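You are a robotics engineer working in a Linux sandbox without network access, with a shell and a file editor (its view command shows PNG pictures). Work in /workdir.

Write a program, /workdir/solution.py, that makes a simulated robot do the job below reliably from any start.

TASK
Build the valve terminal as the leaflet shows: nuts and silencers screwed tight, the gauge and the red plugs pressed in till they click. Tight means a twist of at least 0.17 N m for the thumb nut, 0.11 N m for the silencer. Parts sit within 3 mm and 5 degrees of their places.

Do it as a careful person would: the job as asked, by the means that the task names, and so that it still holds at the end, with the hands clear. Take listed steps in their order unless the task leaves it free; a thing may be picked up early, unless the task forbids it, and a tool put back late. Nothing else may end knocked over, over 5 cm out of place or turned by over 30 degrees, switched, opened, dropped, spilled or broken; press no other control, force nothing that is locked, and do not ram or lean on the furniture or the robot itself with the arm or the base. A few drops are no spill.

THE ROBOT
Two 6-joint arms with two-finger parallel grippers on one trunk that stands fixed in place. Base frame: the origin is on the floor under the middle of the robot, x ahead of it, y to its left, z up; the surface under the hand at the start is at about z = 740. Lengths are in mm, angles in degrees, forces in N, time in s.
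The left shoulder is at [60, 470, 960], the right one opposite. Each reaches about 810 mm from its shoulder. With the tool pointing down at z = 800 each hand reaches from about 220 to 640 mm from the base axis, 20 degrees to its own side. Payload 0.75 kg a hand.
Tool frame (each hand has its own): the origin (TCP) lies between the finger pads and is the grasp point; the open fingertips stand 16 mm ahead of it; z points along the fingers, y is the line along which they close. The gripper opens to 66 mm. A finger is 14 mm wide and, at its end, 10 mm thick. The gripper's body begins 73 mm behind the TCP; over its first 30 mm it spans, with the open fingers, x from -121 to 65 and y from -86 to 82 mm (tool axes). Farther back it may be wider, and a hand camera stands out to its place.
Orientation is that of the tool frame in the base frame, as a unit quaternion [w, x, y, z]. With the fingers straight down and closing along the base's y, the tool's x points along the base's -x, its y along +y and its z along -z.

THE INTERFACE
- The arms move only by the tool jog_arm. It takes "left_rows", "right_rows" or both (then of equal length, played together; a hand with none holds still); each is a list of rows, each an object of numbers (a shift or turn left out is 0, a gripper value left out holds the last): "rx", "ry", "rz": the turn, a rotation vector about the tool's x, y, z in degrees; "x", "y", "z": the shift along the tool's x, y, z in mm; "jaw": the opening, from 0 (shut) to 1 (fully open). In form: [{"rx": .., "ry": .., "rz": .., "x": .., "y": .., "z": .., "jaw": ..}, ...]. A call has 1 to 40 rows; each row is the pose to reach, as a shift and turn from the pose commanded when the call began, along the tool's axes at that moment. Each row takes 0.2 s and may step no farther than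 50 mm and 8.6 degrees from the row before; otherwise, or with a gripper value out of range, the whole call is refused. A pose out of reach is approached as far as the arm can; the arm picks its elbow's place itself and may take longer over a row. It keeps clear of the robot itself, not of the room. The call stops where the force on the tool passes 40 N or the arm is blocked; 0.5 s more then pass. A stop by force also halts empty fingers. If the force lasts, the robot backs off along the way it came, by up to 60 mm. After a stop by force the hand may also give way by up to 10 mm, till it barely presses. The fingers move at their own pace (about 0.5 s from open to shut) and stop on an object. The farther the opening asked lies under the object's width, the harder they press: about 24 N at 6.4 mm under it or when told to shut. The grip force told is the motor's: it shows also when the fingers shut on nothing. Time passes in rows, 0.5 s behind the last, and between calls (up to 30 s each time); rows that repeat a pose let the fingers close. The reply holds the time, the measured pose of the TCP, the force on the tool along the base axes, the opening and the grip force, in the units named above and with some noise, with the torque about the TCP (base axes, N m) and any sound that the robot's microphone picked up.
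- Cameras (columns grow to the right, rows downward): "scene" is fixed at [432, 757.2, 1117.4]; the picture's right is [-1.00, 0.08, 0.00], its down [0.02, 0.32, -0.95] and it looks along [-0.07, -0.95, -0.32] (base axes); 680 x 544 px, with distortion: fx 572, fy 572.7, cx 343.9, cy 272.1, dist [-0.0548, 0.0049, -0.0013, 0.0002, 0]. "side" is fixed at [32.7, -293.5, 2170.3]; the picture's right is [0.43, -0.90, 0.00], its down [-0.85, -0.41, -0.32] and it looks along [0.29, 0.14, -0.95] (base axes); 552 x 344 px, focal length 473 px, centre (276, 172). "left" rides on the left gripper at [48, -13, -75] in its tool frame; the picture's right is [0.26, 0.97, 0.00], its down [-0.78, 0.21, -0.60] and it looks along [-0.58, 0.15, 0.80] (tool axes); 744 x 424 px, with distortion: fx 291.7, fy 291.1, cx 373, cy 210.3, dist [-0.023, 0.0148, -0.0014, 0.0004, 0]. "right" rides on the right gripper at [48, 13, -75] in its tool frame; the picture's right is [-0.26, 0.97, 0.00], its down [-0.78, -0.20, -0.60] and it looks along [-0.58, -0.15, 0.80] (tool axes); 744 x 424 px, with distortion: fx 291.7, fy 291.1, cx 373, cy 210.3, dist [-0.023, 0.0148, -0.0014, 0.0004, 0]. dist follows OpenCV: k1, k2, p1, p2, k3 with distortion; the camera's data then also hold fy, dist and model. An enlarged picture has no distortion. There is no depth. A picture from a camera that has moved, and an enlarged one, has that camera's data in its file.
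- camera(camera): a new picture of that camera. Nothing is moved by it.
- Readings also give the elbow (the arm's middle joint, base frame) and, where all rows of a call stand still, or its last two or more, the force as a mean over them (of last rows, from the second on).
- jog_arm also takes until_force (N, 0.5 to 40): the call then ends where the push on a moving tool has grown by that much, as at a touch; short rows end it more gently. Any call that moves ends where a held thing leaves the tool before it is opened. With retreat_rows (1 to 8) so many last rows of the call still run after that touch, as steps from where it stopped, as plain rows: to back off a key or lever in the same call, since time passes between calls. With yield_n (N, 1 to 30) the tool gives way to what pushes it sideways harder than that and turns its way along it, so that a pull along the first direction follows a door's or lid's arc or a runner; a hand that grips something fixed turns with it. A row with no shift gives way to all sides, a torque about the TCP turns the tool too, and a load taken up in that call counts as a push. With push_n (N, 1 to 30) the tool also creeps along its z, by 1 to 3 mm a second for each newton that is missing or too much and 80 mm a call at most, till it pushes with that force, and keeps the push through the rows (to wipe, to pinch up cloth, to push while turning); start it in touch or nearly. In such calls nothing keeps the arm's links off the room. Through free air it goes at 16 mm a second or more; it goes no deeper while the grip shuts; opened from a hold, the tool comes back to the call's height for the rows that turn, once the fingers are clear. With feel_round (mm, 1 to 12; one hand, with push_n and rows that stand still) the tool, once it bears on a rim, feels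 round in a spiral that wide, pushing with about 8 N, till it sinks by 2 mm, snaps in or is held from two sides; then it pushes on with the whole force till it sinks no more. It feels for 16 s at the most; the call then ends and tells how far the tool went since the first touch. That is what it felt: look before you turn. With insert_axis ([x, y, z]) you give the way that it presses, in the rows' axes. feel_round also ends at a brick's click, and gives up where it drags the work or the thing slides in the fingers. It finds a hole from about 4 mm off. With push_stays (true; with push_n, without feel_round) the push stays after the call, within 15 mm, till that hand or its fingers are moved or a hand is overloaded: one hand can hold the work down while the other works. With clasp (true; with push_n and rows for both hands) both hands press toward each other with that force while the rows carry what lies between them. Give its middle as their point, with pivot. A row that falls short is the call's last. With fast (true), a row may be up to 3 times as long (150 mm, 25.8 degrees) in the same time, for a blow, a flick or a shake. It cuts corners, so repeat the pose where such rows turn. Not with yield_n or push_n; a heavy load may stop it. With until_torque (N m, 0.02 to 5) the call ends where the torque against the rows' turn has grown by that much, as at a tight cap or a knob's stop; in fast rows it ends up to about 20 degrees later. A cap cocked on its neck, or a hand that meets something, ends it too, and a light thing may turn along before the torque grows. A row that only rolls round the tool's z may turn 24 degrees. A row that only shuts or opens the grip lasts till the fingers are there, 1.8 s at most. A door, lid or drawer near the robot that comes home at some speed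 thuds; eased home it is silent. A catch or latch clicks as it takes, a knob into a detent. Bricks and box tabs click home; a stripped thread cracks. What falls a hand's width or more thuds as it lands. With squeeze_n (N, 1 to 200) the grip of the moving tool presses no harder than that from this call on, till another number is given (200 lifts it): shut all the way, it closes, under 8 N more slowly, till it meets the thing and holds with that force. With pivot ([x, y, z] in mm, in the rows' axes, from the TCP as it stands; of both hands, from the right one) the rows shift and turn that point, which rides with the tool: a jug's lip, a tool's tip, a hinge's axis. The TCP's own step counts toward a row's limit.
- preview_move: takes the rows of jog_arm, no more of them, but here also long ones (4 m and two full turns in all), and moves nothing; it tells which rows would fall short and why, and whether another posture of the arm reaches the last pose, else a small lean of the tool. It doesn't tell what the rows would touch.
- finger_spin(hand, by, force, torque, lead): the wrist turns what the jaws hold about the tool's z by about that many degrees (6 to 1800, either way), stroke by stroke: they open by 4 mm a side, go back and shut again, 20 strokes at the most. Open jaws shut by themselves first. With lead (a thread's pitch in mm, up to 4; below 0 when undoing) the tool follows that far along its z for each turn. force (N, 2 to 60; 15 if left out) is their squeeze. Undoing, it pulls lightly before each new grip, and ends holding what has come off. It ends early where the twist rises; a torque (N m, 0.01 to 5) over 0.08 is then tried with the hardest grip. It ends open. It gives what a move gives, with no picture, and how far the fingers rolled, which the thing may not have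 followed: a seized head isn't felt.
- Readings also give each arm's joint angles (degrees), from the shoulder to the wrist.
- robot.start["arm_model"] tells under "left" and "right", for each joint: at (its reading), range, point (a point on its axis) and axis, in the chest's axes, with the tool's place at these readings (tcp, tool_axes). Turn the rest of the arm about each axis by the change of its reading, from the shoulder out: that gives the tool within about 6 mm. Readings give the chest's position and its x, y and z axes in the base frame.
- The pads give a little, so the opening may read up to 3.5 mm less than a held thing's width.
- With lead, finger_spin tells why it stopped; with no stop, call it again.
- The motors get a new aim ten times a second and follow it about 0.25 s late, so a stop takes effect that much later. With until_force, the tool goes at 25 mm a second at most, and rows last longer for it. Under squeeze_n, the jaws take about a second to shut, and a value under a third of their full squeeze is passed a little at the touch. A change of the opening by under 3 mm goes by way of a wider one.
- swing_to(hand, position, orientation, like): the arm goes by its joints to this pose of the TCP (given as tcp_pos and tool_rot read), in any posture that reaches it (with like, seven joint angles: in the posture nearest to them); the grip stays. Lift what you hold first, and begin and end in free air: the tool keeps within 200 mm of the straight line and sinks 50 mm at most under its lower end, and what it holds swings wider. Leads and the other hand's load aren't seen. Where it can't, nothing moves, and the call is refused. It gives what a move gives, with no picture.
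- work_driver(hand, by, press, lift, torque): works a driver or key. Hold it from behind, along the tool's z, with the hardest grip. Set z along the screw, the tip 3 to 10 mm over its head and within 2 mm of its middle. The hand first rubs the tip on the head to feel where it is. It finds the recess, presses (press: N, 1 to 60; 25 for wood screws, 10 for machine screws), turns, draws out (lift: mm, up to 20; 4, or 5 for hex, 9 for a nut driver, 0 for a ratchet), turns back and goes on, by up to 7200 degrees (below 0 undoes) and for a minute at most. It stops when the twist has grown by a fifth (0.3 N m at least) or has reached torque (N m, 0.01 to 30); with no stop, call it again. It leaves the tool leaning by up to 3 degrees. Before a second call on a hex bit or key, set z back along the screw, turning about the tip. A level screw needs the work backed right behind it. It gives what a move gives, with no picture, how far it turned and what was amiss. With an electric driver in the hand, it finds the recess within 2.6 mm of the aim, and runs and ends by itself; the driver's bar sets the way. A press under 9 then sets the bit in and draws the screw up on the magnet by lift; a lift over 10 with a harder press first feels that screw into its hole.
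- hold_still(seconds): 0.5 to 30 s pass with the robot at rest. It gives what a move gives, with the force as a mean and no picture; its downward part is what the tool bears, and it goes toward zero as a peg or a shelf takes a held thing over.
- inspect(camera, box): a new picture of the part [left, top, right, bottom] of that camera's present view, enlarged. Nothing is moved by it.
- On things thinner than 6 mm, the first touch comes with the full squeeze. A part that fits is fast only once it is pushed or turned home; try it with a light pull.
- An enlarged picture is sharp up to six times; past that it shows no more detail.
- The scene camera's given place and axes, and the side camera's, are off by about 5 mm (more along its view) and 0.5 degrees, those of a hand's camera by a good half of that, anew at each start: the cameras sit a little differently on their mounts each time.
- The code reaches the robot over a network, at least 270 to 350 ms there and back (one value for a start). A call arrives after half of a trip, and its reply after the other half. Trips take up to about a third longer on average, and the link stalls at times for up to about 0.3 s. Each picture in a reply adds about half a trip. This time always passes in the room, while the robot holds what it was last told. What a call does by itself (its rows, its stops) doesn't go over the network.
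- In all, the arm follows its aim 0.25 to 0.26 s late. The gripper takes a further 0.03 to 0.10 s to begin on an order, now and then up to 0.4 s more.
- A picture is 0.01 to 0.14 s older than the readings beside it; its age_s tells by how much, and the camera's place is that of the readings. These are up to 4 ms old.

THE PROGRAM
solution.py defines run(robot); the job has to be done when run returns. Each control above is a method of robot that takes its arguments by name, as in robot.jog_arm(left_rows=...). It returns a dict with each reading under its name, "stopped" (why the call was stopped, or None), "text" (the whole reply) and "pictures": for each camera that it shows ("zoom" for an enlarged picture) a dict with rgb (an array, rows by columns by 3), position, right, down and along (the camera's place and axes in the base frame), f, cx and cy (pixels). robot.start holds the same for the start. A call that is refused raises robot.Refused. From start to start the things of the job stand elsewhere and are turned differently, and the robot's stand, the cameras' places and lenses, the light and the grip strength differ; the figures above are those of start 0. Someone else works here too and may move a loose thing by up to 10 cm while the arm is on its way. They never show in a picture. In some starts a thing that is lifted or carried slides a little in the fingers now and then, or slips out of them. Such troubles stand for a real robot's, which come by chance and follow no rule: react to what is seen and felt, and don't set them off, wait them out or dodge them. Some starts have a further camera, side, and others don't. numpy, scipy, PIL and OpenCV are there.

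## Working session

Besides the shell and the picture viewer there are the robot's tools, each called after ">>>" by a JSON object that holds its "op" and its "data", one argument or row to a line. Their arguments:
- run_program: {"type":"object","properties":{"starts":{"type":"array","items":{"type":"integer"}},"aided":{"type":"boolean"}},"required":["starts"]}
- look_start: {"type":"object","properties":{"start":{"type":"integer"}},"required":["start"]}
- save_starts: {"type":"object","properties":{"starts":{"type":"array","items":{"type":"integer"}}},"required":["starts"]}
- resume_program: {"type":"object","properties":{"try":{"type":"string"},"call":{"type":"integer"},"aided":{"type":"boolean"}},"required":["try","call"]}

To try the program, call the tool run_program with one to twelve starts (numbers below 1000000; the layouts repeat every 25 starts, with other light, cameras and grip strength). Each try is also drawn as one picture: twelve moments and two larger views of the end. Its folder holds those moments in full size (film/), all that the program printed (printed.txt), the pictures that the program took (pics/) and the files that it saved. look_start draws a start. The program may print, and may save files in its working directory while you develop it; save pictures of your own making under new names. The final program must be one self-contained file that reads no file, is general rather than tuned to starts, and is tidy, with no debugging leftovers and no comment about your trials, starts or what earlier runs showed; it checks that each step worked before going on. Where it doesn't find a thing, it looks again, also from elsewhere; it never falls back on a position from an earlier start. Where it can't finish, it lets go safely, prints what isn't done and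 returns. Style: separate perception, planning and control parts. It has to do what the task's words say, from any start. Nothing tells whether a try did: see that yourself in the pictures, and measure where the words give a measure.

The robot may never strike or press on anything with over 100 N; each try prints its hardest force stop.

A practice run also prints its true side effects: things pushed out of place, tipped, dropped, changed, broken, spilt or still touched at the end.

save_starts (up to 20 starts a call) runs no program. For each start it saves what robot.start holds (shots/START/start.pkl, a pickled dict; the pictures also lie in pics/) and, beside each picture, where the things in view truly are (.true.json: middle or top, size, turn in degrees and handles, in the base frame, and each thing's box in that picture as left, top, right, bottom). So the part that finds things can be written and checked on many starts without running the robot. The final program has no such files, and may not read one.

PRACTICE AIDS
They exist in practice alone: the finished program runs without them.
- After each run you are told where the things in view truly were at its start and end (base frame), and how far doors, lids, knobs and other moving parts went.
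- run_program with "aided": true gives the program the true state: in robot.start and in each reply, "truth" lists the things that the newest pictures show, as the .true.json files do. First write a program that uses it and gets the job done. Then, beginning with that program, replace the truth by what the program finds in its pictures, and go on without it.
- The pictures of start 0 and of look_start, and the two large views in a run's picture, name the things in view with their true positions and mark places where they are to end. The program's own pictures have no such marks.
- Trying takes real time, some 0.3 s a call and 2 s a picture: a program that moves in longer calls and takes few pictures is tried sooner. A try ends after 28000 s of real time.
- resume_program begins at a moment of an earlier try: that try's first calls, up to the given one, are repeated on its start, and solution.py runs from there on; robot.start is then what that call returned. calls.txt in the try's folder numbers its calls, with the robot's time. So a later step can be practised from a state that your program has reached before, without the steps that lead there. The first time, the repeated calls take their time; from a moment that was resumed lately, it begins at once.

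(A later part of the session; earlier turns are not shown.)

```bash
cd /workdir; cat src/70*.py; cat exp/dev.py exp/main.py exp/drop.py
```

```text
# ======================================================================================
# Control: what one hand does with its camera's help
# ======================================================================================

class Hand:
    """`part` is what the hand carries, by `grasp`; meanwhile it is not among the world's loose parts."""

    PARKING = {"left": hand_pose((330, 420, 1030)), "right": hand_pose((330, -480, 1030))}
    SEAT_VIEWS = ((200, 45, 22), (200, 10, 15), (210, 80, 10))
    STUDY_VIEWS = ((90, 22), (30, 25), (-30, 22), (30, -10), (-40, -10), (100, -10), (30, 5), (150, 15), (-80, 10))
    OFFSETS = ((0, 0), (0, 0), (0.9, 0), (-0.9, 0), (0, 0.9), (0, -0.9))
    BAR_OFFSETS = ((0, 0), (0, 0), (0, 2), (0, -2), (0, 4), (0, -4), (0.9, 1), (-0.9, -1), (-0.9, 3), (0.9, -3))
    PUSHES = (12.0, 20.0)
    FIRST_STROKE = 150.0
    LEAST_REACH = 170.0

    def __init__(self, robot, name, world):
        self.name, self.world = name, world
        self.arm = Arm(robot, name, world.calibration)
        self.eye = Eye(robot, self.arm, world)
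        self.part, self.grasp = None, None

    @property
    def load(self):
        return Body(self.part.kind.shape, self.arm.tool @ inverse(self.grasp.tool))

    @property
    def tip(self):
        """The held part's foot in the tool's frame."""
        return inverse(self.grasp.tool)[:3, 3]

    @property
    def lever(self):
        return 0.0 if self.part.kind.is_round else self.part.kind.shape.radius * 0.7

    def _outline(self, opening):
        points = [finger_points(opening), HOUSING_POINTS]
        if self.part is not None:
            points.append(apply(inverse(self.grasp.tool), skin(self.part.kind.shape.solids, 10)))
        return np.concatenate(points)

    def _can_reach(self, tool):
        joints = self.arm.joints_for(tool)
        return np.isfinite(strain(joints, tool)) and self.arm.linkage.reach(joints) > self.LEAST_REACH

    def move_to(self, tool, opening=None, stay_clear=False):
        """Goes to the pose over all that is known, or to a clear pose straight above it."""
        arm, offsets = self.arm, self.world.calibration.offsets(self.name)
        terrain = Terrain(self.world.bodies())
        points = self._outline(max(arm.opening, opening or 0))
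        if stay_clear:
            tool = raised(tool, max(terrain.lift(apply(tool, points)), 0))
        arm.travel(route(terrain, arm.linkage, arm.joints + offsets, arm.joints_for(tool) + offsets, points),
                   tool, opening)

    def rise(self):
        self.move_to(raised(self.arm.tool, 30), stay_clear=True)

    def park(self):
        if np.linalg.norm(self.arm.miss(self.PARKING[self.name])[:3]) > 60:
            self.move_to(self.PARKING[self.name])

    def look_at(self, part, pick):
        """Where the part lies (or None) and whether that is convincing, as seen on the way to that pick."""
        self.move_to(pick.tool @ pose((0, 0, -60)), FULL_OPENING, stay_clear=True)
        return self.eye.loose_part(part)

    def study(self, part):
        """Where and how the part lies, as seen from several sides."""
        world, shape, shots = self.world, part.kind.shape, []
        tools = [view_pose(world.calibration, self.name, part.middle, 145 + shape.radius, *view)
                 for view in self.STUDY_VIEWS]
        for tool in [tool for tool in tools if self._can_reach(tool)][:4]:
            self.move_to(tool, FULL_OPENING, stay_clear=True)
            shots.append(self.eye.shoot(Body(shape, part.frame), margin=25))
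        frame = studied_pose(shots, part, world.bodies(without=part)) if shots else None
        note_truth("study", part.kind, frame, self.eye)
        if frame is None:
            world.loose.remove(part)
            world.mirages.append(part)
            raise Trouble(f"the {part.kind.name} is not where it was")
        part.may_have_tumbled = False
        return frame

    def reach(self, tool, opening):
        """Brings the open fingers to that pose from above."""
        above = 6 - Terrain(self.world.bodies()).gap(apply(tool, finger_points(opening)), Terrain.WIDE)
        self.move_to(raised(tool, above), opening)
        self.lower(tool, above)

    def lower(self, tool, above):
        """Lowers the open fingers to the pose from so far above it, and once more if they come to rest amiss."""
        arm = self.arm
        for _ in range(3):
            arm.arrive(raised(tool, above))
            if arm.descend(tool, give=6) > 4:
                raise Trouble(f"the {self.name} fingers met something on their way down")
            arm.relax()
            note("lowered", arm.miss(tool))
            if abs(arm.height_over(tool)) < 2.5 and arm.aside_of(tool) < 3:
                return

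    def pick_up(self, part, pick):
        """Shuts the fingers on the part, lifts it and sees how it is held."""
        arm, tool = self.arm, pick.tool
        self.world.failed_picks.append(tool)
        part.may_have_tumbled = True
        self.reach(tool, pick.opening)
        miss = inverse(tool) @ arm.tool
        arm.grip(0)
        note("gripped", arm.opening, pick.grasp.width, pose_twist(miss))
        if not -4.5 < arm.opening - pick.grasp.width < (9 if pick.opening == FULL_OPENING else 2.5):
            arm.grip(pick.opening)
            raise Trouble(f"the fingers did not shut on the {part.kind.name} as they should")
        self.world.failed_picks.pop()
        self.world.loose.remove(part)
        self.part, self.grasp = part, Grasp(pick.grasp.tool @ pose(miss[:3, 3] * [1, 0, 1]), pick.grasp.width)
        self.rise()
        self.eye.shoot_load(self.load)
        self._confirm_grasp()

    def _renew_grasp(self):
        """Takes the grasp from the last pictures; returns whether they show the part in the fingers."""
        frame = self.eye.held_part(self.part.kind, self.load.frame) if self.arm.opening > self.grasp.width - 5 else None
        if frame is not None:
            note("held", pose_twist(inverse(self.grasp.tool) @ inverse(frame) @ self.arm.tool))
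            self.grasp = Grasp(inverse(frame) @ self.arm.tool, self.grasp.width)
        return frame is not None

    def _confirm_grasp(self):
        if not self._renew_grasp():
            raise Trouble(f"the {self.part.kind.name} does not show in the fingers")

    def let_go(self, room, relax=True):
        """Takes the load off what the fingers hold, opens them by that much and rises clear."""
        if relax:
            self.arm.relax()
        self.arm.grip(self.arm.opening + 1 + room)
        self.rise()

    def set_down(self, frame):
        """Lowers the held part onto a free spot till it touches; from higher up when it can't be seen well."""
        self.move_to(frame @ self.grasp.tool, stay_clear=True)
        self.eye.shoot_load(self.load)
        doubt = 5 if self._renew_grasp() else 15
        tool = frame @ self.grasp.tool
        self.move_to(raised(tool, 2 * doubt + 4))
        self.arm.arrive(raised(tool, 2 * doubt), self.tip)
        note("set down", self.arm.descend(tool, self.tip, self.lever, to=-doubt, give=1.5))
        self.part.frame, self.part.may_have_tumbled = self.load.frame, doubt > 5
        self.world.loose.append(self.part)
        self.part = None
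        self.let_go(Plan.PICK_ROOM)

    def get_free(self):
        """Puts aside what the hand carries, and leaves it open and clear of all."""
        if self.part is not None and self.arm.opening > 4:
            self.rise()
            plan = Plan(self.world, self.part, None)
            frame, _ = plan.place(self.name, self.grasp)
            self.set_down(plan.anywhere(self.name, self.grasp) if frame is None else frame)
        self.part = None
        if self.arm.is_squeezing:
            self.let_go(Plan.SEAT_ROOM)

    def install(self, step, seat):
        """Brings the held part into that pose in the station, or onto its thread there, and lets go."""
        enter = {"set": self._set, "press": self._press, "screw": self._start_thread}[step.fixing]
        can_turn = step.thread is not None and self.grasp.is_upright
        if can_turn:
            strokes = Strokes.plan(self.world, self.name, step)
            roll = self.arm.roll_for(self.world.station @ seat @ self.grasp.tool)
            seat = seat @ yawed(roll - max(min(roll, strokes.last - self.FIRST_STROKE), strokes.first))
        for offset in self.BAR_OFFSETS if step is BAR_STEP else self.OFFSETS:
            if enter(step, self._line_up(step, moved(seat, (*offset, 0)))):
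                break
        else:
            raise Trouble(f"the {step.kind.name} does not go in")
        axis, self.part = self.load.frame, None
        self.world.seated[step] = step.start_height
        if can_turn:
            angle = min(strokes.last - self.arm.roll, self.FIRST_STROKE)
            self.arm.lean()
            self.arm.swivel(pose(axis[:3, 3]), -angle)
            self.world.seated[step] -= step.thread.pitch * angle / 360
            note("first stroke", angle, strokes.first, strokes.last, self.arm.twist)
        self.let_go(Plan.SEAT_ROOM, relax=step.fixing != "press")
        if step.fixing == "press" and self.arm.has_clicked:
            self.world.fast.add(step)

    def _line_up(self, step, seat):
        """Brings the part close over the way into its seat; returns the hand's pose at which it would be home."""
        arm = self.arm
        self.move_to(raised(self.world.station @ seat @ self.grasp.tool, step.entry), stay_clear=True)
        station = self.eye.station_past(self.load)
        self._confirm_grasp()
        tool = station @ seat @ self.grasp.tool
        arm.arrive(raised(tool, arm.height_over(tool, self.tip) - 4), self.tip)
        arm.descend(tool, self.tip, self.lever, to=step.entry + 7)
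        return self.eye.station_past(self.load) @ seat @ self.grasp.tool

    def _set(self, step, tool):
        """Lowers the part onto its pins or studs and lets them guide it home; returns whether it went all the way."""
        arm = self.arm
        height = arm.descend(tool, self.tip, self.lever, to=step.entry - 4, give=3)
        note("set", height, arm.miss(tool, self.tip))
        if height > step.entry - 2.5:
            return False
        tool = moved(tool, -arm.miss(tool, self.tip)[:3] * [1, 1, 0])
        for give in (4, 12):
            height = arm.descend(tool, self.tip, self.lever, to=-2, give=give)
            note("set on", height, arm.miss(tool, self.tip))
            if height < 2.5:
                return True
        return False

    def _press(self, step, tool):
        """Presses the part into its port; returns whether it clicked."""
        self.arm.heard = ""
        height = self.arm.descend(tool, self.tip, self.lever, to=step.entry - 3, give=1.5)
        note("press", height, self.arm.miss(tool, self.tip))
        for force in self.PUSHES:
            if not self.arm.has_clicked:
                self.arm.feel_in(force)
                note("pressed", force, self.arm.miss(tool, self.tip), self.arm.heard)
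        return self.arm.has_clicked

    def _start_thread(self, step, tool):
        """Lowers the part till it bears on its thread; returns whether it got there."""
        length = step.thread.length
        height = self.arm.descend(tool, self.tip, self.lever, to=length - 1, give=2)
        note("thread", height, self.arm.miss(tool, self.tip))
        highest = length + 0.4 * (step.entry - length)
        if height > highest and self.arm.feel_in(self.PUSHES[0]):
            highest = length + 3.5
        note("felt", highest, self.arm.miss(tool, self.tip))
        return self.arm.height_over(tool, self.tip) < highest and self.arm.aside_of(tool, self.tip) < 5

    def check_seat(self, step):
        """Looks at the step's seat, from elsewhere too if need be, and notes in the world what is there."""
        world, sightings = self.world, []
        world.expect_seated(step)
        for view in self.SEAT_VIEWS:
            target = apply(world.station @ step.seat, (0, 0, 20))
            self.move_to(view_pose(world.calibration, self.name, target, *view), FULL_OPENING, stay_clear=True)
            offset = self.eye.seated_part(step)
            note("check", step, world.seated[step], None if offset is None else pose_twist(offset))
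            if offset is not None and step.sits_right(offset) and (step.fixing != "press" or step in world.fast):
                world.see_height(step, offset[2, 3])
                return
            sightings += [] if offset is None else [offset]
        if step not in world.fast or len(sightings) > 1:
            world.unseat(step, sightings[-1] if sightings else None)


# ======================================================================================
# Control: screwing
# ======================================================================================

class Screwing:
    """Turns a part that sits on its thread, stroke by stroke, and counts the turns to know its height."""

    RESISTANCE = 0.1
    SNUG, TO_SPARE = 0.12, 0.08
    WAITING_HEIGHT, EASED_HEIGHT = 0.7, 0.33

    def __init__(self, hand, step):
        self.hand, self.arm, self.world, self.step = hand, hand.arm, hand.world, step
        self.strokes = Strokes.plan(self.world, hand.name, step)
        self.height = self.world.seated[step]
        self.per_mm = 360 / step.thread.pitch
        self.has_hold = False

    @contextlib.contextmanager
    def _counting(self):
        begin = self.arm.roll
        try:
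            yield
        finally:
            self.height -= (self.arm.roll - begin) / self.per_mm
            self.world.seated[self.step] = max(self.height, 0.0)

    def _take_hold(self, roll):
        """Shuts the fingers on the part anew, with the wrist at that roll."""
        arm, strokes = self.arm, self.strokes
        tool = raised(strokes.tool, self.world.seated[self.step]) @ yawed(roll)
        if self.has_hold:
            arm.relax()
            arm.grip(strokes.opening)
            arm.swing(arm.resting_aim(arm.joints_for(tool)))
            note("back", arm.miss(tool), arm.twist)
            if not -1.5 < arm.height_over(tool) < 2.5 or arm.aside_of(tool) > 2.5:
                self.hand.lower(tool, 9)
        else:
            self.hand.reach(tool, strokes.opening)
        arm.grip(0)
        note("hold", arm.miss(tool), arm.opening)
        self.has_hold = True
        if not -4 < arm.opening - self.step.kind.pinches[0].width < 2:
            raise Trouble(f"the fingers did not shut on {self.step} as they should")
        if self.height > self.step.thread.length - 1:
            arm.lean()

    def _make_room(self, angle):
        """Takes a new hold unless the present one can be turned onward by that angle."""
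        if not self.has_hold or self.strokes.last - self.arm.roll < angle:
            self._take_hold(self.strokes.first)

    def _turn_down(self, to):
        """Turns the part down to that height, slowly near its seat; returns whether it resisted before."""
        while (self.height - to) * self.per_mm > 10:
            self._make_room(20)
            free = (self.height - 0.5) * self.per_mm
            most, pace = (free, 22) if free > 30 else (225, 6)
            angle = min(most, (self.height - to) * self.per_mm, self.strokes.last - self.arm.roll)
            with self._counting():
                resisted = self.arm.spin(angle, pace, self.RESISTANCE)
            note("spin", angle, pace, resisted, self.height, self.arm.twist, self.arm.miss(raised(self.strokes.tool, self.height))[:3], self.arm.opening)
            if resisted:
                return True
        return False

    def _wrench(self, twist):
        """Turns on in small steps till the part has twice held that twist; returns the twists that it held."""
        self._make_room(42)
        twists = np.zeros(0)
        with self._counting():
            while len(twists) < 7 and np.sum(twists > twist) < 2:
                twists = np.r_[twists, self.arm.wrench(6)]
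        note("wrench", twists, self.arm.friction, self.height, self.arm.miss(raised(self.strokes.tool, self.height))[:3], self.arm.opening, self.arm.heard)
        self.arm.relax()
        return twists

    def _drive(self, to, twist, to_spare=0.0):
        """Turns the part down to that height or till it holds that twist; returns whether it held it."""
        slips = 0
        while slips < 3 and self._turn_down(to):
            twists = self._wrench(twist + to_spare)
            if np.sum(twists > twist + to_spare / (1 + slips)) >= 2:
                return True
            slips += np.median(twists) > 0.5 * twist
        return False

    def _ease(self, to):
        """Turns the part back up to that height."""
        while (angle := (to - self.height) * self.per_mm) > 10:
            if not self.has_hold or self.arm.roll - self.strokes.first < 20:
                self._take_hold(min(self.strokes.first + angle + 5, self.strokes.last))
            with self._counting():
                self.arm.spin(max(-angle, self.strokes.first - self.arm.roll), 12)
            note("eased", self.height)

    def tighten(self):
        """Turns the part home; returns whether it then held the twist that counts as tight."""
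        is_tight = self._drive(-2.0, self.step.thread.twist, self.TO_SPARE)
        self.world.seated[self.step] = 0.0
        return is_tight

    def run_near(self):
        """Turns the part down till it stands a little above its seat."""
        self._drive(self.WAITING_HEIGHT, self.SNUG)

    def run_home_and_ease(self):
        """Turns the part home and a little way back."""
        self._drive(-2.0, self.SNUG)
        self._ease(self.height + self.EASED_HEIGHT + np.clip(-self.height, 0, 0.3))

    def loosen(self):
        self._ease(self.height + self.step.thread.pitch)


# ---- development only ----
import pickle, time, traceback
np.set_printoptions(precision=2, suppress=True, linewidth=200)
NOTES = []
CLOCK = [0, 0.0]
TRUTH = []
TIME_CAP = [1e9]
def note(*a):
    import io
    s = io.StringIO(); print('[%d %.0f]' % tuple(CLOCK), *[round(x, 2) if isinstance(x, float) else x for x in a], file=s); NOTES.append(s.getvalue())
def pack(reply):
    r = dict(reply)
    if r.get('pictures'):
        r['pictures'] = {k: {**{a: b for a, b in p.items() if a != 'rgb'}, 'png': cv2.imencode('.png', np.ascontiguousarray(p['rgb'][:, :, ::-1]), [cv2.IMWRITE_PNG_COMPRESSION, 1])[1]} for k, p in r['pictures'].items()}
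    return r
def unpack(reply):
    r = dict(reply)
    if r.get('pictures'):
        r['pictures'] = {k: {**p, 'rgb': cv2.imdecode(p['png'], 1)[:, :, ::-1]} for k, p in r['pictures'].items()}
    return r
class EndOfLog(BaseException): pass
def load_log(run):
    import glob
    with open(glob.glob('/workdir/runs/%s*/log.pkl' % run)[0], 'rb') as f:
        while True:
            try: x = pickle.load(f)
            except EOFError: return
            if isinstance(x, list): yield from x
            else: yield x
class Recorder:
    """Logs calls; the first `upto` calls are answered from an old log."""
    def __init__(s, robot, old=None, upto=0):
        s.robot, s.old, s.upto, s.n = robot, old, upto, 0
        s.start = unpack(next(old)[2]) if old else robot.start
        s.Refused = robot.Refused if robot else ValueError
        s.file = open('log.pkl', 'wb') if robot else None
        s.write(('start', {}, pack(s.start)))
    def write(s, entry):
        s.n += 1
        if s.file: pickle.dump(entry, s.file); s.file.flush()
    def __getattr__(s, name):
        def call(**kw):
            n = s.n; CLOCK[0] = n
            if n <= s.upto:
                entry = next(s.old, None)
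                if entry is None: raise EndOfLog()
                if entry[0] != name: note('REPLAY DIFFERS', n, name, entry[0]); print(NOTES[-1]); raise EndOfLog()
                s.write(entry); r = entry[2]
                if isinstance(r, str): raise s.Refused(r)
                r = unpack(r)
            else:
                if s.robot is None: raise EndOfLog()
                try: r = getattr(s.robot, name)(**kw)
                except s.Refused as e:
                    s.write((name, kw, str(e))); note('REFUSED', name, e); raise
                s.write((name, kw, pack(r)))
            if 'time' in r: CLOCK[1] = r['time']
            if name == 'camera': TRUTH[:] = r.get('truth') or []
            if name == 'inspect': TRUTH.extend(r.get('truth') or [])
            if CLOCK[1] > TIME_CAP[0]: print('time cap'); raise EndOfLog()
            extra = [l for l in r.get('text', '').split('\n') if l and not l.startswith(('time', 'left_', 'right_', 'chest', 'left joints allow', 'right joints allow', 'truth', 'stops so far'))]
            if extra and name not in ('camera', 'inspect'): note('TEXT', name, ' | '.join(extra)[:400])
            return r
        return call
REPLAY = None
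def dev_run(robot, job):
    old, upto = (load_log(REPLAY[0]), REPLAY[1]) if REPLAY else (None, 0)
    rec = Recorder(robot, old, upto)
    try: job(rec)
    except EndOfLog: pass
    except Exception: note(traceback.format_exc()); print(traceback.format_exc()[-400:])
    finally:
        note('CPU', time.process_time())
        if robot is not None: open('notes.txt', 'w').write(''.join(NOTES))
    return rec
DEV_STOP = True
DRAW = None
SHAPE_NAMES = {id(MANIFOLD): 'manifold', **{id(k.shape): k.name for k in KINDS}}
def draw(pic, bodies, others, up):
    im = pic.rgb[:, :, ::-1].copy()
    for i, b in enumerate(bodies):
        s = sample_edges(pic, b, bodies[:i] + bodies[i + 1:] + others, up, 3, 1)
        for p, c in zip(s.pixels, s.contrast):
            q = np.round(p).astype(int); im[q[1], q[0]] = (0, 255, 255) if np.linalg.norm(c) > 10 else (255, 0, 255)
    return im
def note_fit(eye, shape, guess, fit, others):
    note('fit', SHAPE_NAMES[id(shape)], fit.support, fit.samples, pose_twist(inverse(guess) @ fit.frame))
    if DRAW and DRAW[0] <= CLOCK[0] <= DRAW[1]:
        for k, pic in enumerate(eye.pictures):
            cv2.imwrite('/workdir/tmp/v/%04d_%d_%s_%d.png' % (CLOCK[0], len(NOTES), SHAPE_NAMES[id(shape)].split()[0], k), draw(pic, [Body(shape, fit.frame)], others, inverse(eye.camera)[:3, 2]))
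def note_truth(tag, kind, frame, eye):
    names = {BAR: 'clamp bar', NUT: 'thumb nut', SILENCER: 'silencer', PLUG: 'blanking plug', GAUGE: 'pressure gauge', BLANK: 'blanking block'}
    items = [t for t in TRUTH if t['name'] == names.get(kind, 'solenoid valve')]
    if frame is None: note('truth', tag, kind.name, 'unseen', [(t['centre'], t['yaw'], t['tilt']) for t in items][:3])
    elif items:
        middle = apply(frame, kind.shape.middle); t = min(items, key=lambda t: np.linalg.norm(middle - t['centre']))
        note('truth', tag, eye.hand, kind.name, middle - t['centre'], 'yaw', wrap(heading(frame[:, 0]) - t['yaw'] - 90), 'tilt', angle_between(frame[:3, 2], Z), t['tilt'], t['centre'], t['yaw'])
def run(robot): dev_run(robot, job)

TIME_CAP[0] = 1100
TNAMES = {BAR: 'clamp bar', NUT: 'thumb nut', SILENCER: 'silencer', PLUG: 'blanking plug', GAUGE: 'pressure gauge', BLANK: 'blanking block'}
def drop_parts(J, rng, kinds, near_share=0.5):
    W = J.world
    for kind in kinds:
        parts = W.loose_of(kind)
        if not parts: continue
        part = parts[0]
        try:
            hand = J._take(Plan(W, part, None))
            at = hand.load.frame[:3, 3].copy()
            if rng.random() < near_share:
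                rim = np.r_[grid([48], np.arange(-230, 140, 10), [0]), grid(np.arange(-80, 45, 5), [143, -237], [0])]
                rim = apply(W.station, rim); d = np.linalg.norm((rim - hand.arm.linkage.shoulder)[:, :2], axis=1)
                rim = rim[d < 600]; at = rim[rng.integers(len(rim))] + rng.normal(0, 7, 3)
            elif np.linalg.norm((at - hand.arm.linkage.shoulder)[:2]) > 600:
                at = at + 60 * unit((hand.arm.linkage.shoulder - at) * [1, 1, 0])
            for _ in range(60):
                a = rng.uniform(0, 2 * np.pi)
                frame = pose((at[0], at[1], 800), turn(rng.uniform(12, 40) * np.array([np.cos(a), np.sin(a), 0])) @ about(Z, rng.uniform(-40, 40)) @ hand.load.frame[:3, :3])
                if kind is BAR: frame = pose((at[0], at[1], 800), about(Z, rng.uniform(-40, 40)) @ hand.load.frame[:3, :3] @ about(Y, rng.uniform(-40, 40)))
                tool = frame @ hand.grasp.tool
                if np.isfinite(strain(hand.arm.joints_for(tool), tool)): break
            else: tool = hand.arm.tool
            if Terrain(W.bodies()).gap(apply(tool, hand._outline(66)), Terrain.NEAR) < 8: tool = raised(tool, 8 - Terrain(W.bodies()).gap(apply(tool, hand._outline(66)), Terrain.NEAR))
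            hand.move_to(tool)
            hand.part = None
            hand.arm.grip(66)
            hand.rise()
            note('DROPPED', kind.name, at)
        except Trouble as t:
            note('TROUBLE', t)
            if part in W.loose: W.loose.remove(part)
            for hand in J.hands.values():
                hand.part = None; hand.arm.grip(66); hand.rise()
```

```bash
cd /workdir; cat src/50*.py src/20*.py
```

```text
# ======================================================================================
# Planning: clear ways for the hands
# ======================================================================================

FINGER_POINTS = skin(FINGER_ENDS + finger_solids(0), 8)
HOUSING_POINTS = np.concatenate([lattice(box, 22) for box in HOUSING] + [lattice(WRIST, 46)])


def finger_points(opening):
    return FINGER_POINTS + np.outer(np.sign(FINGER_POINTS[:, 1]), Y) * opening / 2


class Terrain:
    """Maps of how high things stand, seen from above, with their outlines widened by three margins."""

    TIGHT, NEAR, WIDE = 1.0, 6.0, 13.0
    CORNER, SIZE = np.array([100, -900]), np.array([950, 1500])

    def __init__(self, bodies):
        pieces = [apply(body.frame, np.r_[solid.bottom, solid.top])
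                  for body in bodies + [Body(DECK, np.eye(4))] for solid in body.shape.solids if not solid.painted]
        self.maps = {margin: np.full(self.SIZE[::-1], TABLE_TOP, np.float32)
                     for margin in (self.TIGHT, self.NEAR, self.WIDE)}
        for corners in sorted(pieces, key=lambda corners: corners[:, 2].max()):
            outline = cv2.convexHull(np.round(corners[:, :2] - self.CORNER).astype(np.int32))
            for margin, heights in self.maps.items():
                cv2.fillConvexPoly(heights, outline, corners[:, 2].max())
                cv2.polylines(heights, [outline], True, corners[:, 2].max(), int(2 * margin))

    def height(self, points, margin):
        x, y = (np.clip(points[..., axis] + (0.5 - self.CORNER[axis]), 0, self.SIZE[axis] - 1).astype(int)
                for axis in (0, 1))
        return self.maps[margin][y, x]

    def gap(self, points, margin):
        """How high above the terrain the lowest point of each set stays."""
        return np.min(points[..., 2] - self.height(points, margin), axis=-1)

    def lift(self, points):
        """How far each set of points must rise to pass over all that is known, and over any part that has been moved."""
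        return 24 - np.minimum(self.gap(points, self.WIDE), points[..., 2].min(-1) - TABLE_TOP - 36)

    def crowding(self, tools, opening, give=0.0):
        """A cost for each pose of a hand that comes down from above; infinite where it would touch something."""
        costs = np.full(len(tools), np.inf)
        for first in range(0, len(tools), 2000):
            chosen = np.arange(first, min(first + 2000, len(tools)))
            chosen = chosen[self.gap(apply(tools[chosen], HOUSING_POINTS), self.WIDE) > 6 - give]
            fingers = apply(tools[chosen], finger_points(opening))
            costs[chosen] = np.where(self.gap(fingers, self.TIGHT) > -give,
                                     np.clip((2.5 - self.gap(fingers, self.NEAR)) / 6, 0, 1), np.inf)
        return costs

    def free_rolls(self, tool, opening, most):
        """The first and last of the longest run of rolls, up to `most` either way, in which the hand touches nothing."""
        rolls = span(most, 3)
        is_free = np.isfinite(self.crowding(tool @ yawed(rolls), opening))
        runs = [run[free] for run, free in zip(*(np.split(values, np.nonzero(~is_free)[0]) for values in (rolls, is_free)))]
        longest = max(runs, key=len)
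        return (longest[0], longest[-1]) if len(longest) else (0.0, 0.0)


def route(terrain, linkage, start, goal, points):
    """Poses of the tool from one set of joint angles to another, lifted so that `points` of it stay clear."""
    count = int(np.abs((goal - start) * [2, 2, 2, 1, 1, 0.7]).max() / 5) + 2
    tools = np.array([linkage.forward(joints) for joints in np.linspace(start, goal, count)])
    floor = uniform_filter1d(maximum_filter1d(tools[:, 2, 3] + terrain.lift(apply(tools, points)), 9), 7)
    return raised(tools, np.maximum(floor - tools[:, 2, 3], 0))


def within_reach(calibration, hand, tool, pivot, leans, elbow):
    """The pose, leaned about the pivot toward the shoulder by the first of these angles that bends the elbow so far."""
    sideways = unit(np.cross(pivot - calibration.linkages[hand].shoulder, Z))
    tools = pose(pivot) @ turned(sideways, leans) @ moved(tool, -pivot)
    return next((tool for tool in tools if calibration.joints_for(hand, tool)[2] > elbow), tools[-1])


def view_pose(calibration, hand, target, distance, yaw, tilt):
    """A pose of the hand in which its camera sees the target above the fingers."""
    tool = hand_pose((0, 0, 0), yaw if hand == "right" else -yaw, tilt)
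    tool = moved(tool, target - apply(tool @ calibration.mount(hand), distance * unit(np.array([0, -0.4, 1]))))
    return within_reach(calibration, hand, tool, target, np.arange(0, 45, 5), 35)


# ======================================================================================
# Planning: grasps, and where to set a part down when no one grasp brings it to its seat
# ======================================================================================

@dataclass
class Grasp:
    """The tool's pose in a part's frame, and the part's width between the fingers."""
    tool: np.ndarray
    width: float

    @property
    def is_upright(self):
        return self.tool[2, 2] < -np.cos(np.radians(5))


@dataclass
class Pick:
    """How to take a part: the hand, its pose and its opening on the way down, and how the part will sit in it."""
    hand: str
    tool: np.ndarray
    opening: float
    grasp: Grasp
    cost: float

    def is_like(self, other):
        return other is not None and self.hand == other.hand and angle_between(self.tool[:3, 0], other.tool[:3, 0]) < 35


@functools.cache
def grasps_of(kind):
    """All grasps that keep the part off the housing: the tool's poses, the widths, and a cost that favours a deep hold."""
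    tools, widths, costs = [], [], []
    for pinch in kind.pinches:
        closing = pose(rotation=turn_between(Y, pinch.axis))
        across = kind.is_round and pinch.axis[2] == 0
        flips = yawed(np.arange(0, 360, 15)) @ closing if across else closing @ yawed([0, 180])
        extra = np.hypot(*pinch.point[:2]) / 10 + 2 * (kind.is_round and not across)
        for overlap, cost in ((10.0, 0.0), (5.5, 0.2), (3.6, 0.45), (1.7, 0.9), (0.2, 1.6)):
            leans = turned(Y, np.arange(0, 360, 7.5)) @ pose((0, 0, overlap - FINGERTIP))
            more = (pose(pinch.point) @ flips[:, None] @ leans).reshape(-1, 4, 4)
            tools.append(more)
            widths += [pinch.width] * len(more)
            costs += [cost + extra] * len(more)
    tools, outline = np.concatenate(tools), skin(kind.shape.solids, 12)
    in_tool = apply(np.linalg.inv(tools), outline)
    is_clear = ~np.any([np.all((in_tool > box.bottom[0] - 8) & (in_tool < box.top[2] + 8), axis=2).any(1)
                        for box in HOUSING], axis=0)
    return tools[is_clear], np.array(widths)[is_clear], np.array(costs)[is_clear]


def strain(joints, tools):
    """A cost for each posture: a stretched arm and a slanting hand are less exact."""
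    _, shoulder, elbow, forearm, pitch, roll = np.abs(np.moveaxis(joints, -1, 0))
    slant = np.degrees(np.arccos(np.clip(-tools[..., 2, 2], -1, 1)))
    cost = (np.maximum(75 - elbow, 0) / 30) ** 2 + (slant / 45) ** 2 + (forearm / 90) ** 2 + (roll / 330) ** 2
    cost += np.maximum(shoulder - 64, 0) ** 2 / 10
    possible = (shoulder < 69.2) & (elbow > 26) & (elbow < 155) & (forearm < 90) & (abs(pitch - 66) < 50) & (roll < 160)
    return np.where(possible, cost, np.inf)


class Plan:
    """The cheapest chain of picks and placings that brings a loose part to its step's seat.

    `places` are the poses in which the part may be let go, the seats first, and `to_go` is what it costs from there.
    Without a step, any free place will do that lies away from the part `away_from`.
    `sunk` is how far below the mat the part seems to lie, by the error of the hand that has looked at it."""

    MOST_STOPS = 5
    MOST_SLANT = 58.0
    STOP_COST = 2.5
    SEAT_WEIGHT = 3.0
    SLANTED_SCREW_COST = 0.9
    FAILURE_COST = 2.0
    PICK_ROOM, SEAT_ROOM = 16.0, 8.0

    def __init__(self, world, part, step, away_from=None):
        self.part, self.step, self.kind, self.away_from = part, step, part.kind, away_from
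        self.calibration, self.station, self.failed_picks = world.calibration, world.station, world.failed_picks
        self.terrain = Terrain(world.bodies(without=part))
        self.grasps, self.widths, self.grasp_costs = grasps_of(self.kind)
        self.sunk = 0.0
        self._link_places()

    def correct(self, frame):
        """Takes note of the pose in which the part is seen; one that has tipped further needs other kinds of stop."""
        has_tipped = frame[2, 2] < self.part.frame[2, 2] - 0.1
        self.sunk = max(0.0, TABLE_TOP - self.kind.shape.lowest(frame))
        self.part.frame = raised(frame, self.sunk)
        if has_tipped:
            self._link_places()

    def _link_places(self):
        seats, step = np.zeros((0, 4, 4)), self.step
        if step is not None:
            seats = self.station @ step.seat @ yawed(np.arange(0, 360, self.kind.alike or 15))
        self.seats = len(seats)
        self.places = np.concatenate([seats, self._stops(self.station)])
        self.to_go = np.where((np.arange(len(self.places)) < self.seats) | (step is None), 0.0, np.inf)
        costs = self._place_costs(self.grasps, self.widths) + self.grasp_costs / 2
        for _ in range(self.MOST_STOPS + 1):
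            self.onward = np.min(costs + self.to_go[:, None], axis=1)
            self.to_go = np.minimum(self.to_go, self.STOP_COST + np.min(costs + self.onward[:, None], axis=(0, 2)))

    def _stops(self, station):
        """Free poses on the mat, at spots that are handy for the left hand, for the right one and for both.

        A part that has to be stood up also gets spots with room for a slanting hand."""
        spots = apply(station, grid(np.arange(MAT_X[0] + 45, 300, 15), np.arange(-520, MAT_Y[1] - 60, 15),
                                    [-MANIFOLD_HEIGHT]))
        room = np.concatenate([circle(radius, 0) for radius in np.arange(5, min(self.kind.shape.radius, 25) + 18, 10)])
        spots = spots[self.terrain.gap(spots[:, None] + room, Terrain.WIDE) > -2]
        if self.away_from is not None:
            spots = spots[np.linalg.norm(spots - self.away_from.frame[:3, 3], axis=1) > self.away_from.kind.shape.radius + 90]
        left, right = (np.linalg.norm((spots - linkage.shoulder)[:, :2], axis=1)
                       for linkage in self.calibration.linkages.values())
        detour = np.linalg.norm(spots - station[:3, 3], axis=1) / 4
        rankings = [np.abs(left - 430) + detour, np.abs(right - 430) + detour, np.maximum(left, right)]
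        if not self.part.is_upright:
            around = np.concatenate([circle(radius, 0) for radius in (40, 70, 100, 130)])
            clutter = np.mean(self.terrain.height(spots[:, None] + around, Terrain.WIDE) > TABLE_TOP + 8, axis=1)
            rankings += [np.abs(reach - 480) + 1000 * clutter for reach in (left, right)]
        rests = [rest for rest in self.kind.rests() if rest[2, 2] > self.part.frame[2, 2] - 0.45]
        frames = (yawed(np.arange(0, 360, 30))[:, None] @ rests).reshape(-1, 4, 4)
        outline, stops = skin(self.kind.shape.solids, 12), []
        for awkwardness in rankings:
            taken = []
            for spot in spots[np.argsort(awkwardness)]:
                if all(np.linalg.norm(spot - other) > 55 for other in taken):
                    points = apply(moved(frames, spot), outline)
                    on_mat = apply(inverse(station), points)[..., 0].min(1) > MAT_X[0] - 0.25 * self.kind.shape.radius
                    free = on_mat & (self.terrain.height(points, Terrain.WIDE).max(1) < spot[2] + 2)
                    stops += list(moved(frames[free], spot))
                    taken += [spot] * int(free.any())
                    if len(taken) == 2:
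                        break
        return np.reshape(stops, (-1, 4, 4))

    def _costs(self, frames, grasps, openings, slant, skew, give=0.0, approach=0.0):
        """Costs by hand, frame and grasp of the hand coming there from `approach` above.

        It may slant by so much, and the line along which it closes may be off level by `skew`."""
        costs = np.full((len(HANDS), len(frames), len(grasps)), np.inf)
        upright = frames[:, 2, :3] @ grasps[:, :3, 2].T < -np.cos(np.radians(slant))
        skews = np.degrees(np.abs(frames[:, 2, :3] @ grasps[:, :3, 1].T))
        for opening in np.unique(openings):
            frame, grasp = np.nonzero(upright & (skews < skew) & (openings == opening))
            tools = frames[frame] @ grasps[grasp]
            strains = np.max([[strain(self.calibration.joints_for(hand, raised(tools, height)), tools) for hand in HANDS]
                              for height in {0.0, approach}], axis=0)
            reached = np.isfinite(strains).any(0)
            strains[:, reached] += self.terrain.crowding(tools[reached], min(opening, FULL_OPENING), give)
            costs[:, frame, grasp] = strains + (skews[frame, grasp] / 15) ** 2
        return costs

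    def _place_costs(self, grasps, widths, give=0.0):
        step, skew = self.step, 7.5 + 6 * give
        stops = self._costs(self.places[self.seats:], grasps, widths + self.PICK_ROOM, self.MOST_SLANT, skew, give)
        if step is None:
            return stops
        seats = self._costs(self.places[:self.seats], grasps, widths + self.SEAT_ROOM, step.slant + 2 * give, skew,
                            give, step.entry + 25)
        if step.thread:
            seats += self.SLANTED_SCREW_COST * np.array([not Grasp(tool, 0).is_upright for tool in grasps])
        return np.concatenate([seats * self.SEAT_WEIGHT, stops], axis=1)

    def _poses_when_held(self):
        """Where the part may be once the fingers have shut, each with the least opening and a cost.

        A round part on its head is the same at any turn. A long part that is out of reach as it lies is taken
        askew: the closing fingers turn it and rake it in."""
        frame = self.part.frame
        for yaw in range(0, 360, 15) if self.kind.is_round and frame[2, 2] < -0.9 else (0,):
            yield frame @ yawed(yaw), 0.0, 0.0
        if self.kind.is_round or not self.part.is_upright:
            return
        middle, outline = self.part.middle, skin(self.kind.shape.solids, 12)
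        narrow = self.kind.pinches[0]
        for size, side, rake in itertools.product((0, 10, 20, 30, 40), (1, -1), (0, 1, -1)):
            sine, cosine = np.sin(np.radians(size)), np.cos(np.radians(size))
            spare = FULL_OPENING / 2 - (narrow.width / 2 + 18 * sine) / cosine - 5
            shift = rake * spare * about(Z, side * size) @ frame[:3, :3] @ narrow.axis
            sweep = pose(middle + np.linspace(0 * Z, shift, 12)) @ yawed(np.linspace(0, side * size, 12)) @ moved(frame, -middle)
            if spare > 0 and self.terrain.gap(apply(sweep[3:], outline), Terrain.NEAR).min() > -3:
                yield sweep[-1], FULL_OPENING, 1.5 + size / 10 + abs(rake) / 2

    def pick(self, hands_now):
        """The best way to take the part, or None. `hands_now` gives the pose in which each hand is."""
        best = None
        for frame, opening, cost in self._poses_when_held():
            if best is not None and best.cost < cost + 3:
                continue
            openings = np.clip(self.widths + self.PICK_ROOM, opening, FULL_OPENING)
            costs = self._costs(frame[None], self.grasps, openings, self.MOST_SLANT, 20)[:, 0]
            costs += cost + self.onward + self.grasp_costs / 2
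            if opening:
                costs[:, self.widths != self.widths[0]] = np.inf
            tools = raised(frame, -self.sunk) @ self.grasps
            costs += np.radians([turns_from(hands_now[hand], tools) for hand in HANDS]) / 8
            for failed in self.failed_picks:
                is_near = np.linalg.norm(tools[:, :3, 3] - failed[:3, 3], axis=1) < 25
                costs += self.FAILURE_COST * (is_near & (turns_from(failed, tools) < 20))
            index, grasp = np.unravel_index(costs.argmin(), costs.shape)
            if costs[index, grasp] < (np.inf if best is None else best.cost):
                best = Pick(HANDS[index], tools[grasp], openings[grasp], Grasp(self.grasps[grasp], self.widths[grasp]),
                            costs[index, grasp])
        return best

    def place(self, hand, grasp):
        """Where to bring the part as it is held now, and whether that is its seat; None when nowhere will do."""
        costs = self._place_costs(grasp.tool[None], np.array([grasp.width]), give=1.5)[HANDS.index(hand), :, 0]
        index = np.argmin(costs + np.minimum(self.to_go, 100))
        return (self.places[index], index < self.seats) if np.isfinite(costs[index]) else (None, False)

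    def anywhere(self, hand, grasp):
        """A pose low over a free spot for a part that is held in a way in which it can't be stood up."""
        tools = hand_pose(self.places[self.seats:, :3, 3])
        points = np.r_[apply(inverse(grasp.tool), skin(self.kind.shape.solids, 12)), finger_points(grasp.width)]
        rise = -self.terrain.gap(apply(tools, points), Terrain.NEAR)
        tools = raised(tools, rise)
        costs = np.minimum(strain(self.calibration.joints_for(hand, tools), tools), 100) + rise
        return tools[costs.argmin()] @ inverse(grasp.tool)


@dataclass
class Strokes:
    """How a hand screws a part: its pose when the part is home and the wrist unrolled, and its free range of roll."""
    tool: np.ndarray
    opening: float
    first: float
    last: float

    ROOM, MOST_ROLL = 14.0, 162.0

    @classmethod
    def plan(cls, world, hand, step):
        calibration = world.calibration
        tips = apply(world.station @ step.seat, (0, 0, step.thread.hold))
        tool = within_reach(calibration, hand, hand_pose(tips + FINGERTIP * Z), tips + 4 * Z, np.arange(6), 47)
        tool = tool @ yawed(-calibration.joints_for(hand, tool)[5] * calibration.linkages[hand].sense[5])
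        opening, terrain = step.kind.pinches[0].width + cls.ROOM, Terrain(world.bodies(without=step))
        runs = [terrain.free_rolls(raised(tool, -spare), opening + 2.5 * spare, cls.MOST_ROLL) for spare in (2, 1, 0, -2)]
        return cls(tool, opening, *next((run for run in runs if run[1] - run[0] > 60), (-45.0, 45.0)))


# ======================================================================================
# The things of the job. A part's origin is the middle of its foot; z is up when it stands.
# The station's origin lies on the manifold's top face under the middle valve, with the ports toward -x.
# ======================================================================================

TABLE_TOP = 740.0
MANIFOLD_HEIGHT = 36.0
VALVE_PLACES = (56.0, 28.0, 0.0, -28.0, -56.0)
PORTS = (-47.0, -71.0)
PORT_TOP = 10.0
PIN_TOP = 7.5
STUDS = ((-10.0, 90.0), (-10.0, -90.0))
STUD_TOP = 53.5
EXHAUSTS = ((12.0, -140.0), (-66.0, -140.0))
GAUGE_PORT = (-27.0, -180.0)
DIAL_HEIGHT, ARC_RADIUS, ARC_ANGLE = 34.8, 13.0, 13.5
MAT_X, MAT_Y = (-130.0, 550.0), (-800.0, 360.0)

MAT, ALUMINIUM, STEEL, GREY = (98, 125, 112), (200, 200, 198), (150, 150, 140), (162, 167, 169)
DARK, BLACK, WHITE, HOLE = (68, 69, 71), (48, 48, 49), (216, 216, 214), (85, 85, 80)
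BLUE, GREEN, ORANGE, RED = (64, 126, 196), (70, 152, 90), (208, 98, 66), (188, 48, 52)
BRASS, OLIVE, BRONZE, YELLOW = (164, 139, 68), (88, 102, 52), (158, 116, 68), (210, 165, 40)


def manifold_shape():
    solids = [block((-84, 34), (-204, 110), (-30, 0), ALUMINIUM),
              block((-90, 42), (-233, 139), (-MANIFOLD_HEIGHT, -30), DARK)]
    for y in VALVE_PLACES:
        solids.append(paint(rectangle((-26, 26), (y - 10.5, y + 10.5), 0), DARK))
        solids += [paint(circle(2.2, 0.05, (x, y), 12), STEEL) for x in (2, -4, -10)]
        solids += [rod(2, (0, PIN_TOP), HOLE, (x, y), 1.2, 12) for x in (-19, 12)]
        for x in PORTS:
            solids += [rod(6.8, (0, 8), ALUMINIUM, (x, y), corners=16), rod(7.2, (8, PORT_TOP), BLUE, (x, y)),
                       paint(circle(3.3, PORT_TOP, (x, y), 16), HOLE)]
    solids += [rod(3, (0, STUD_TOP), STEEL, at, corners=16) for at in STUDS]
    solids += [paint(circle(5.2, 0, at), HOLE) for at in EXHAUSTS]
    return Shape(solids + [paint(circle(4.4, 0, GAUGE_PORT), HOLE)])


def leaflet_shape():
    """A board that leans back along x, cut into level strips."""
    rims = [rectangle((x - 96, x - 92), (-210, 210), x * 265 / 188) for x in np.linspace(0, 188, 20)]
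    return Shape([Solid(low, high, WHITE) for low, high in zip(rims, rims[1:])])


def valve_shape(colour):
    return Shape([block((3.8, 27), (-10.7, 10.7), (30, 45.3), colour), block((-27, 27), (-11, 11), (0, 30), GREY),
                  block((-27.6, -27), (-10, 10), (3, 25.7), BLACK), paint(circle(2, 45.3, (20.7, 0), 12), YELLOW)])


MANIFOLD = manifold_shape()
BENCH = Shape([block(MAT_X, MAT_Y, (-MANIFOLD_HEIGHT - 20, -MANIFOLD_HEIGHT), MAT),
               block((-32, 142), (-407, -289), (-MANIFOLD_HEIGHT, -20), GREY),
               block((-34, -18), (-219, -204.5), (-23, -7), OLIVE)])
LEAFLET = leaflet_shape()


@dataclass
class Pinch:
    """Where the pads may meet a part: the line along which they close, a point on it and the width there."""
    axis: np.ndarray
    point: tuple
    width: float


@dataclass(eq=False)
class Kind:
    """A sort of part. Its shape's first solid has the colour that gives it away.

    `ups` are its own directions that may point up when it rests, and `alike` is the turn about z
    after which it fits its seat just the same (0 for any turn)."""
    name: str
    shape: Shape
    ups: tuple
    pinches: tuple
    alike: float
    is_round: bool = False

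    def rests(self):
        """Its poses at rest on a level face, with its middle over the origin."""
        frames = [pose(rotation=turn_between(up, Z)) for up in self.ups]
        return [moved(frame, -np.r_[apply(frame, self.shape.middle)[:2], self.shape.lowest(frame)]) for frame in frames]


def tipped(angle):
    """The direction of a part that points up when it has tipped over by that angle."""
    return about(Y, angle) @ Z


BLOCK_PINCHES = (*(Pinch(Y, (x, 0, 22), 22) for x in (0, -15, 15)), Pinch(X, (0, 0, 22), 54), Pinch(Z, (-12, 0, 15), 30))


def valve_kind(name, colour):
    return Kind(name, valve_shape(colour), (Z, Y, -Y, X, -X, tipped(153.6)), BLOCK_PINCHES, 360)


BLUE_VALVE = valve_kind("blue valve", BLUE)
GREEN_VALVE = valve_kind("green valve", GREEN)
ORANGE_VALVE = valve_kind("orange valve", ORANGE)
BLANK = Kind("blanking block",
             Shape([block((-27, 27), (-11, 11), (0, 30), BLACK), block((8.2, 24.2), (-8.1, 8.1), (30, 33.4), WHITE)]),
             (Z, Y, -Y, X, -X, tipped(174.5)), BLOCK_PINCHES, 360)
BAR = Kind("clamp bar",
           Shape([block((-8, 8), (-102, 102), (0, 10), BRASS)]
                 + [paint(circle(3.7, 10, (0, y)), (70, 55, 25)) for y in (90, -90)]),
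           (Z, X), (Pinch(X, (0, 0, 6.2), 16), Pinch(Z, (0, 0, 5), 10)), 180)
NUT = Kind("thumb nut",
           Shape([rod(12.2, (7, 18.2), BLACK), rod(7.5, (0, 7), BLACK),
                  paint(circle(3.3, 18.2, corners=16), (8, 8, 8))]),
           (Z, X, -Z, tipped(56)), (Pinch(Y, (0, 0, 12.6), 24.4), Pinch(Z, (0, 0, 9.1), 18.2)), 0, True)
SILENCER = Kind("silencer",
                Shape([rod(8.5, (22.5, 43.2), BRONZE, top_radius=6.3), rod(9.8, (7.6, 22.5), OLIVE),
                       rod(4.9, (0, 7.6), OLIVE), rod(6.3, (43.2, 45), BRONZE, top_radius=4.7)]),
                (Z, X), (Pinch(Y, (0, 0, 17), 19.6), Pinch(Z, (0, 0, 22.5), 45)), 0, True)
GAUGE = Kind("gauge",
             Shape([rod(17.9, (17, DIAL_HEIGHT), BLACK, corners=32), rod(3.7, (0, 8), OLIVE), rod(6.4, (8, 17), OLIVE),
                    paint(circle(15.9, DIAL_HEIGHT, corners=32), WHITE)]),
             (Z, X, -Z, tipped(50.5)), (Pinch(Y, (0, 0, 26), 35.8), Pinch(Z, (0, 0, 17.4), 34.8)), 360, True)
PLUG = Kind("red plug",
            Shape([rod(6, (8.8, 25.6), RED), rod(2.8, (0, 8.8), RED), rod(6, (25.6, 27), RED, top_radius=4.7)]),
            (Z, X), (Pinch(Y, (0, 0, 19), 12), Pinch(Z, (0, 0, 13.5), 27)), 0, True)
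KINDS = (BLUE_VALVE, GREEN_VALVE, ORANGE_VALVE, BAR, BLANK, GAUGE, SILENCER, PLUG, NUT)


@dataclass
class Thread:
    """How far above its seat a screw's thread starts, how high on it the fingertips go, and the twist that is tight."""
    length: float
    hold: float
    twist: float
    pitch: float = 1.0


@dataclass(eq=False)
class Step:
    """One part of the leaflet: its seat in the station, how far above it the part enters, how it is fixed,
    and by how much the hand that brings it may slant."""
    kind: Kind
    where: str
    seat: np.ndarray
    entry: float
    fixing: str
    slant: float
    thread: Thread = None

    def __str__(self):
        return f"the {self.kind.name} {self.where}"

    @property
    def start_height(self):
        """How far above its seat the part stands once it has been brought there."""
        return self.thread.length if self.thread else 0.0

    def sits_right(self, offset):
        """Whether a part with this pose in the seat's frame is in its seat, or on the thread to it."""
        alike = self.kind.alike
        skew = (heading(offset[:, 0]) + alike / 2) % alike - alike / 2 if alike else 0.0
        return (np.hypot(*offset[:2, 3]) < 2.5 and offset[2, 3] < self.start_height + 2.5
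                and angle_between(offset[:3, 2], Z) < 4.5 and abs(skew) < 4.5)


VALVE_STEPS = [Step(kind, f"on place {index + 1}", pose((0, VALVE_PLACES[index], 0)), PIN_TOP, "set", 31)
               for kind, index in ((BLUE_VALVE, 0), (GREEN_VALVE, 1), (BLUE_VALVE, 3), (ORANGE_VALVE, 4), (BLANK, 2))]
BAR_STEP = Step(BAR, "over the studs", pose((STUDS[0][0], 0, 30)), STUD_TOP - 30, "set", 31)
NUT_STEPS = [Step(NUT, f"on the {side} stud", pose((*at, 40)), STUD_TOP - 40, "screw", 16, Thread(6.0, 10.0, 0.17))
             for side, at in zip(("left", "right"), STUDS)]
SILENCER_STEPS = [Step(SILENCER, f"in the {side} exhaust", pose((*at, -7)), 7, "screw", 2, Thread(4.1, 13.0, 0.11))
                  for side, at in zip(("far", "near"), EXHAUSTS)]
GAUGE_STEP = Step(GAUGE, "in its port", pose((*GAUGE_PORT, -8)), 8, "press", 2)
PLUG_STEPS = [Step(PLUG, f"in the {side} port of the blanked place", pose((x, 0, 1.2)), PORT_TOP - 1.2, "press", 2)
              for side, x in zip(("far", "near"), PORTS)]
STEPS = [*VALVE_STEPS, BAR_STEP, *NUT_STEPS, *SILENCER_STEPS, GAUGE_STEP, *PLUG_STEPS]
```

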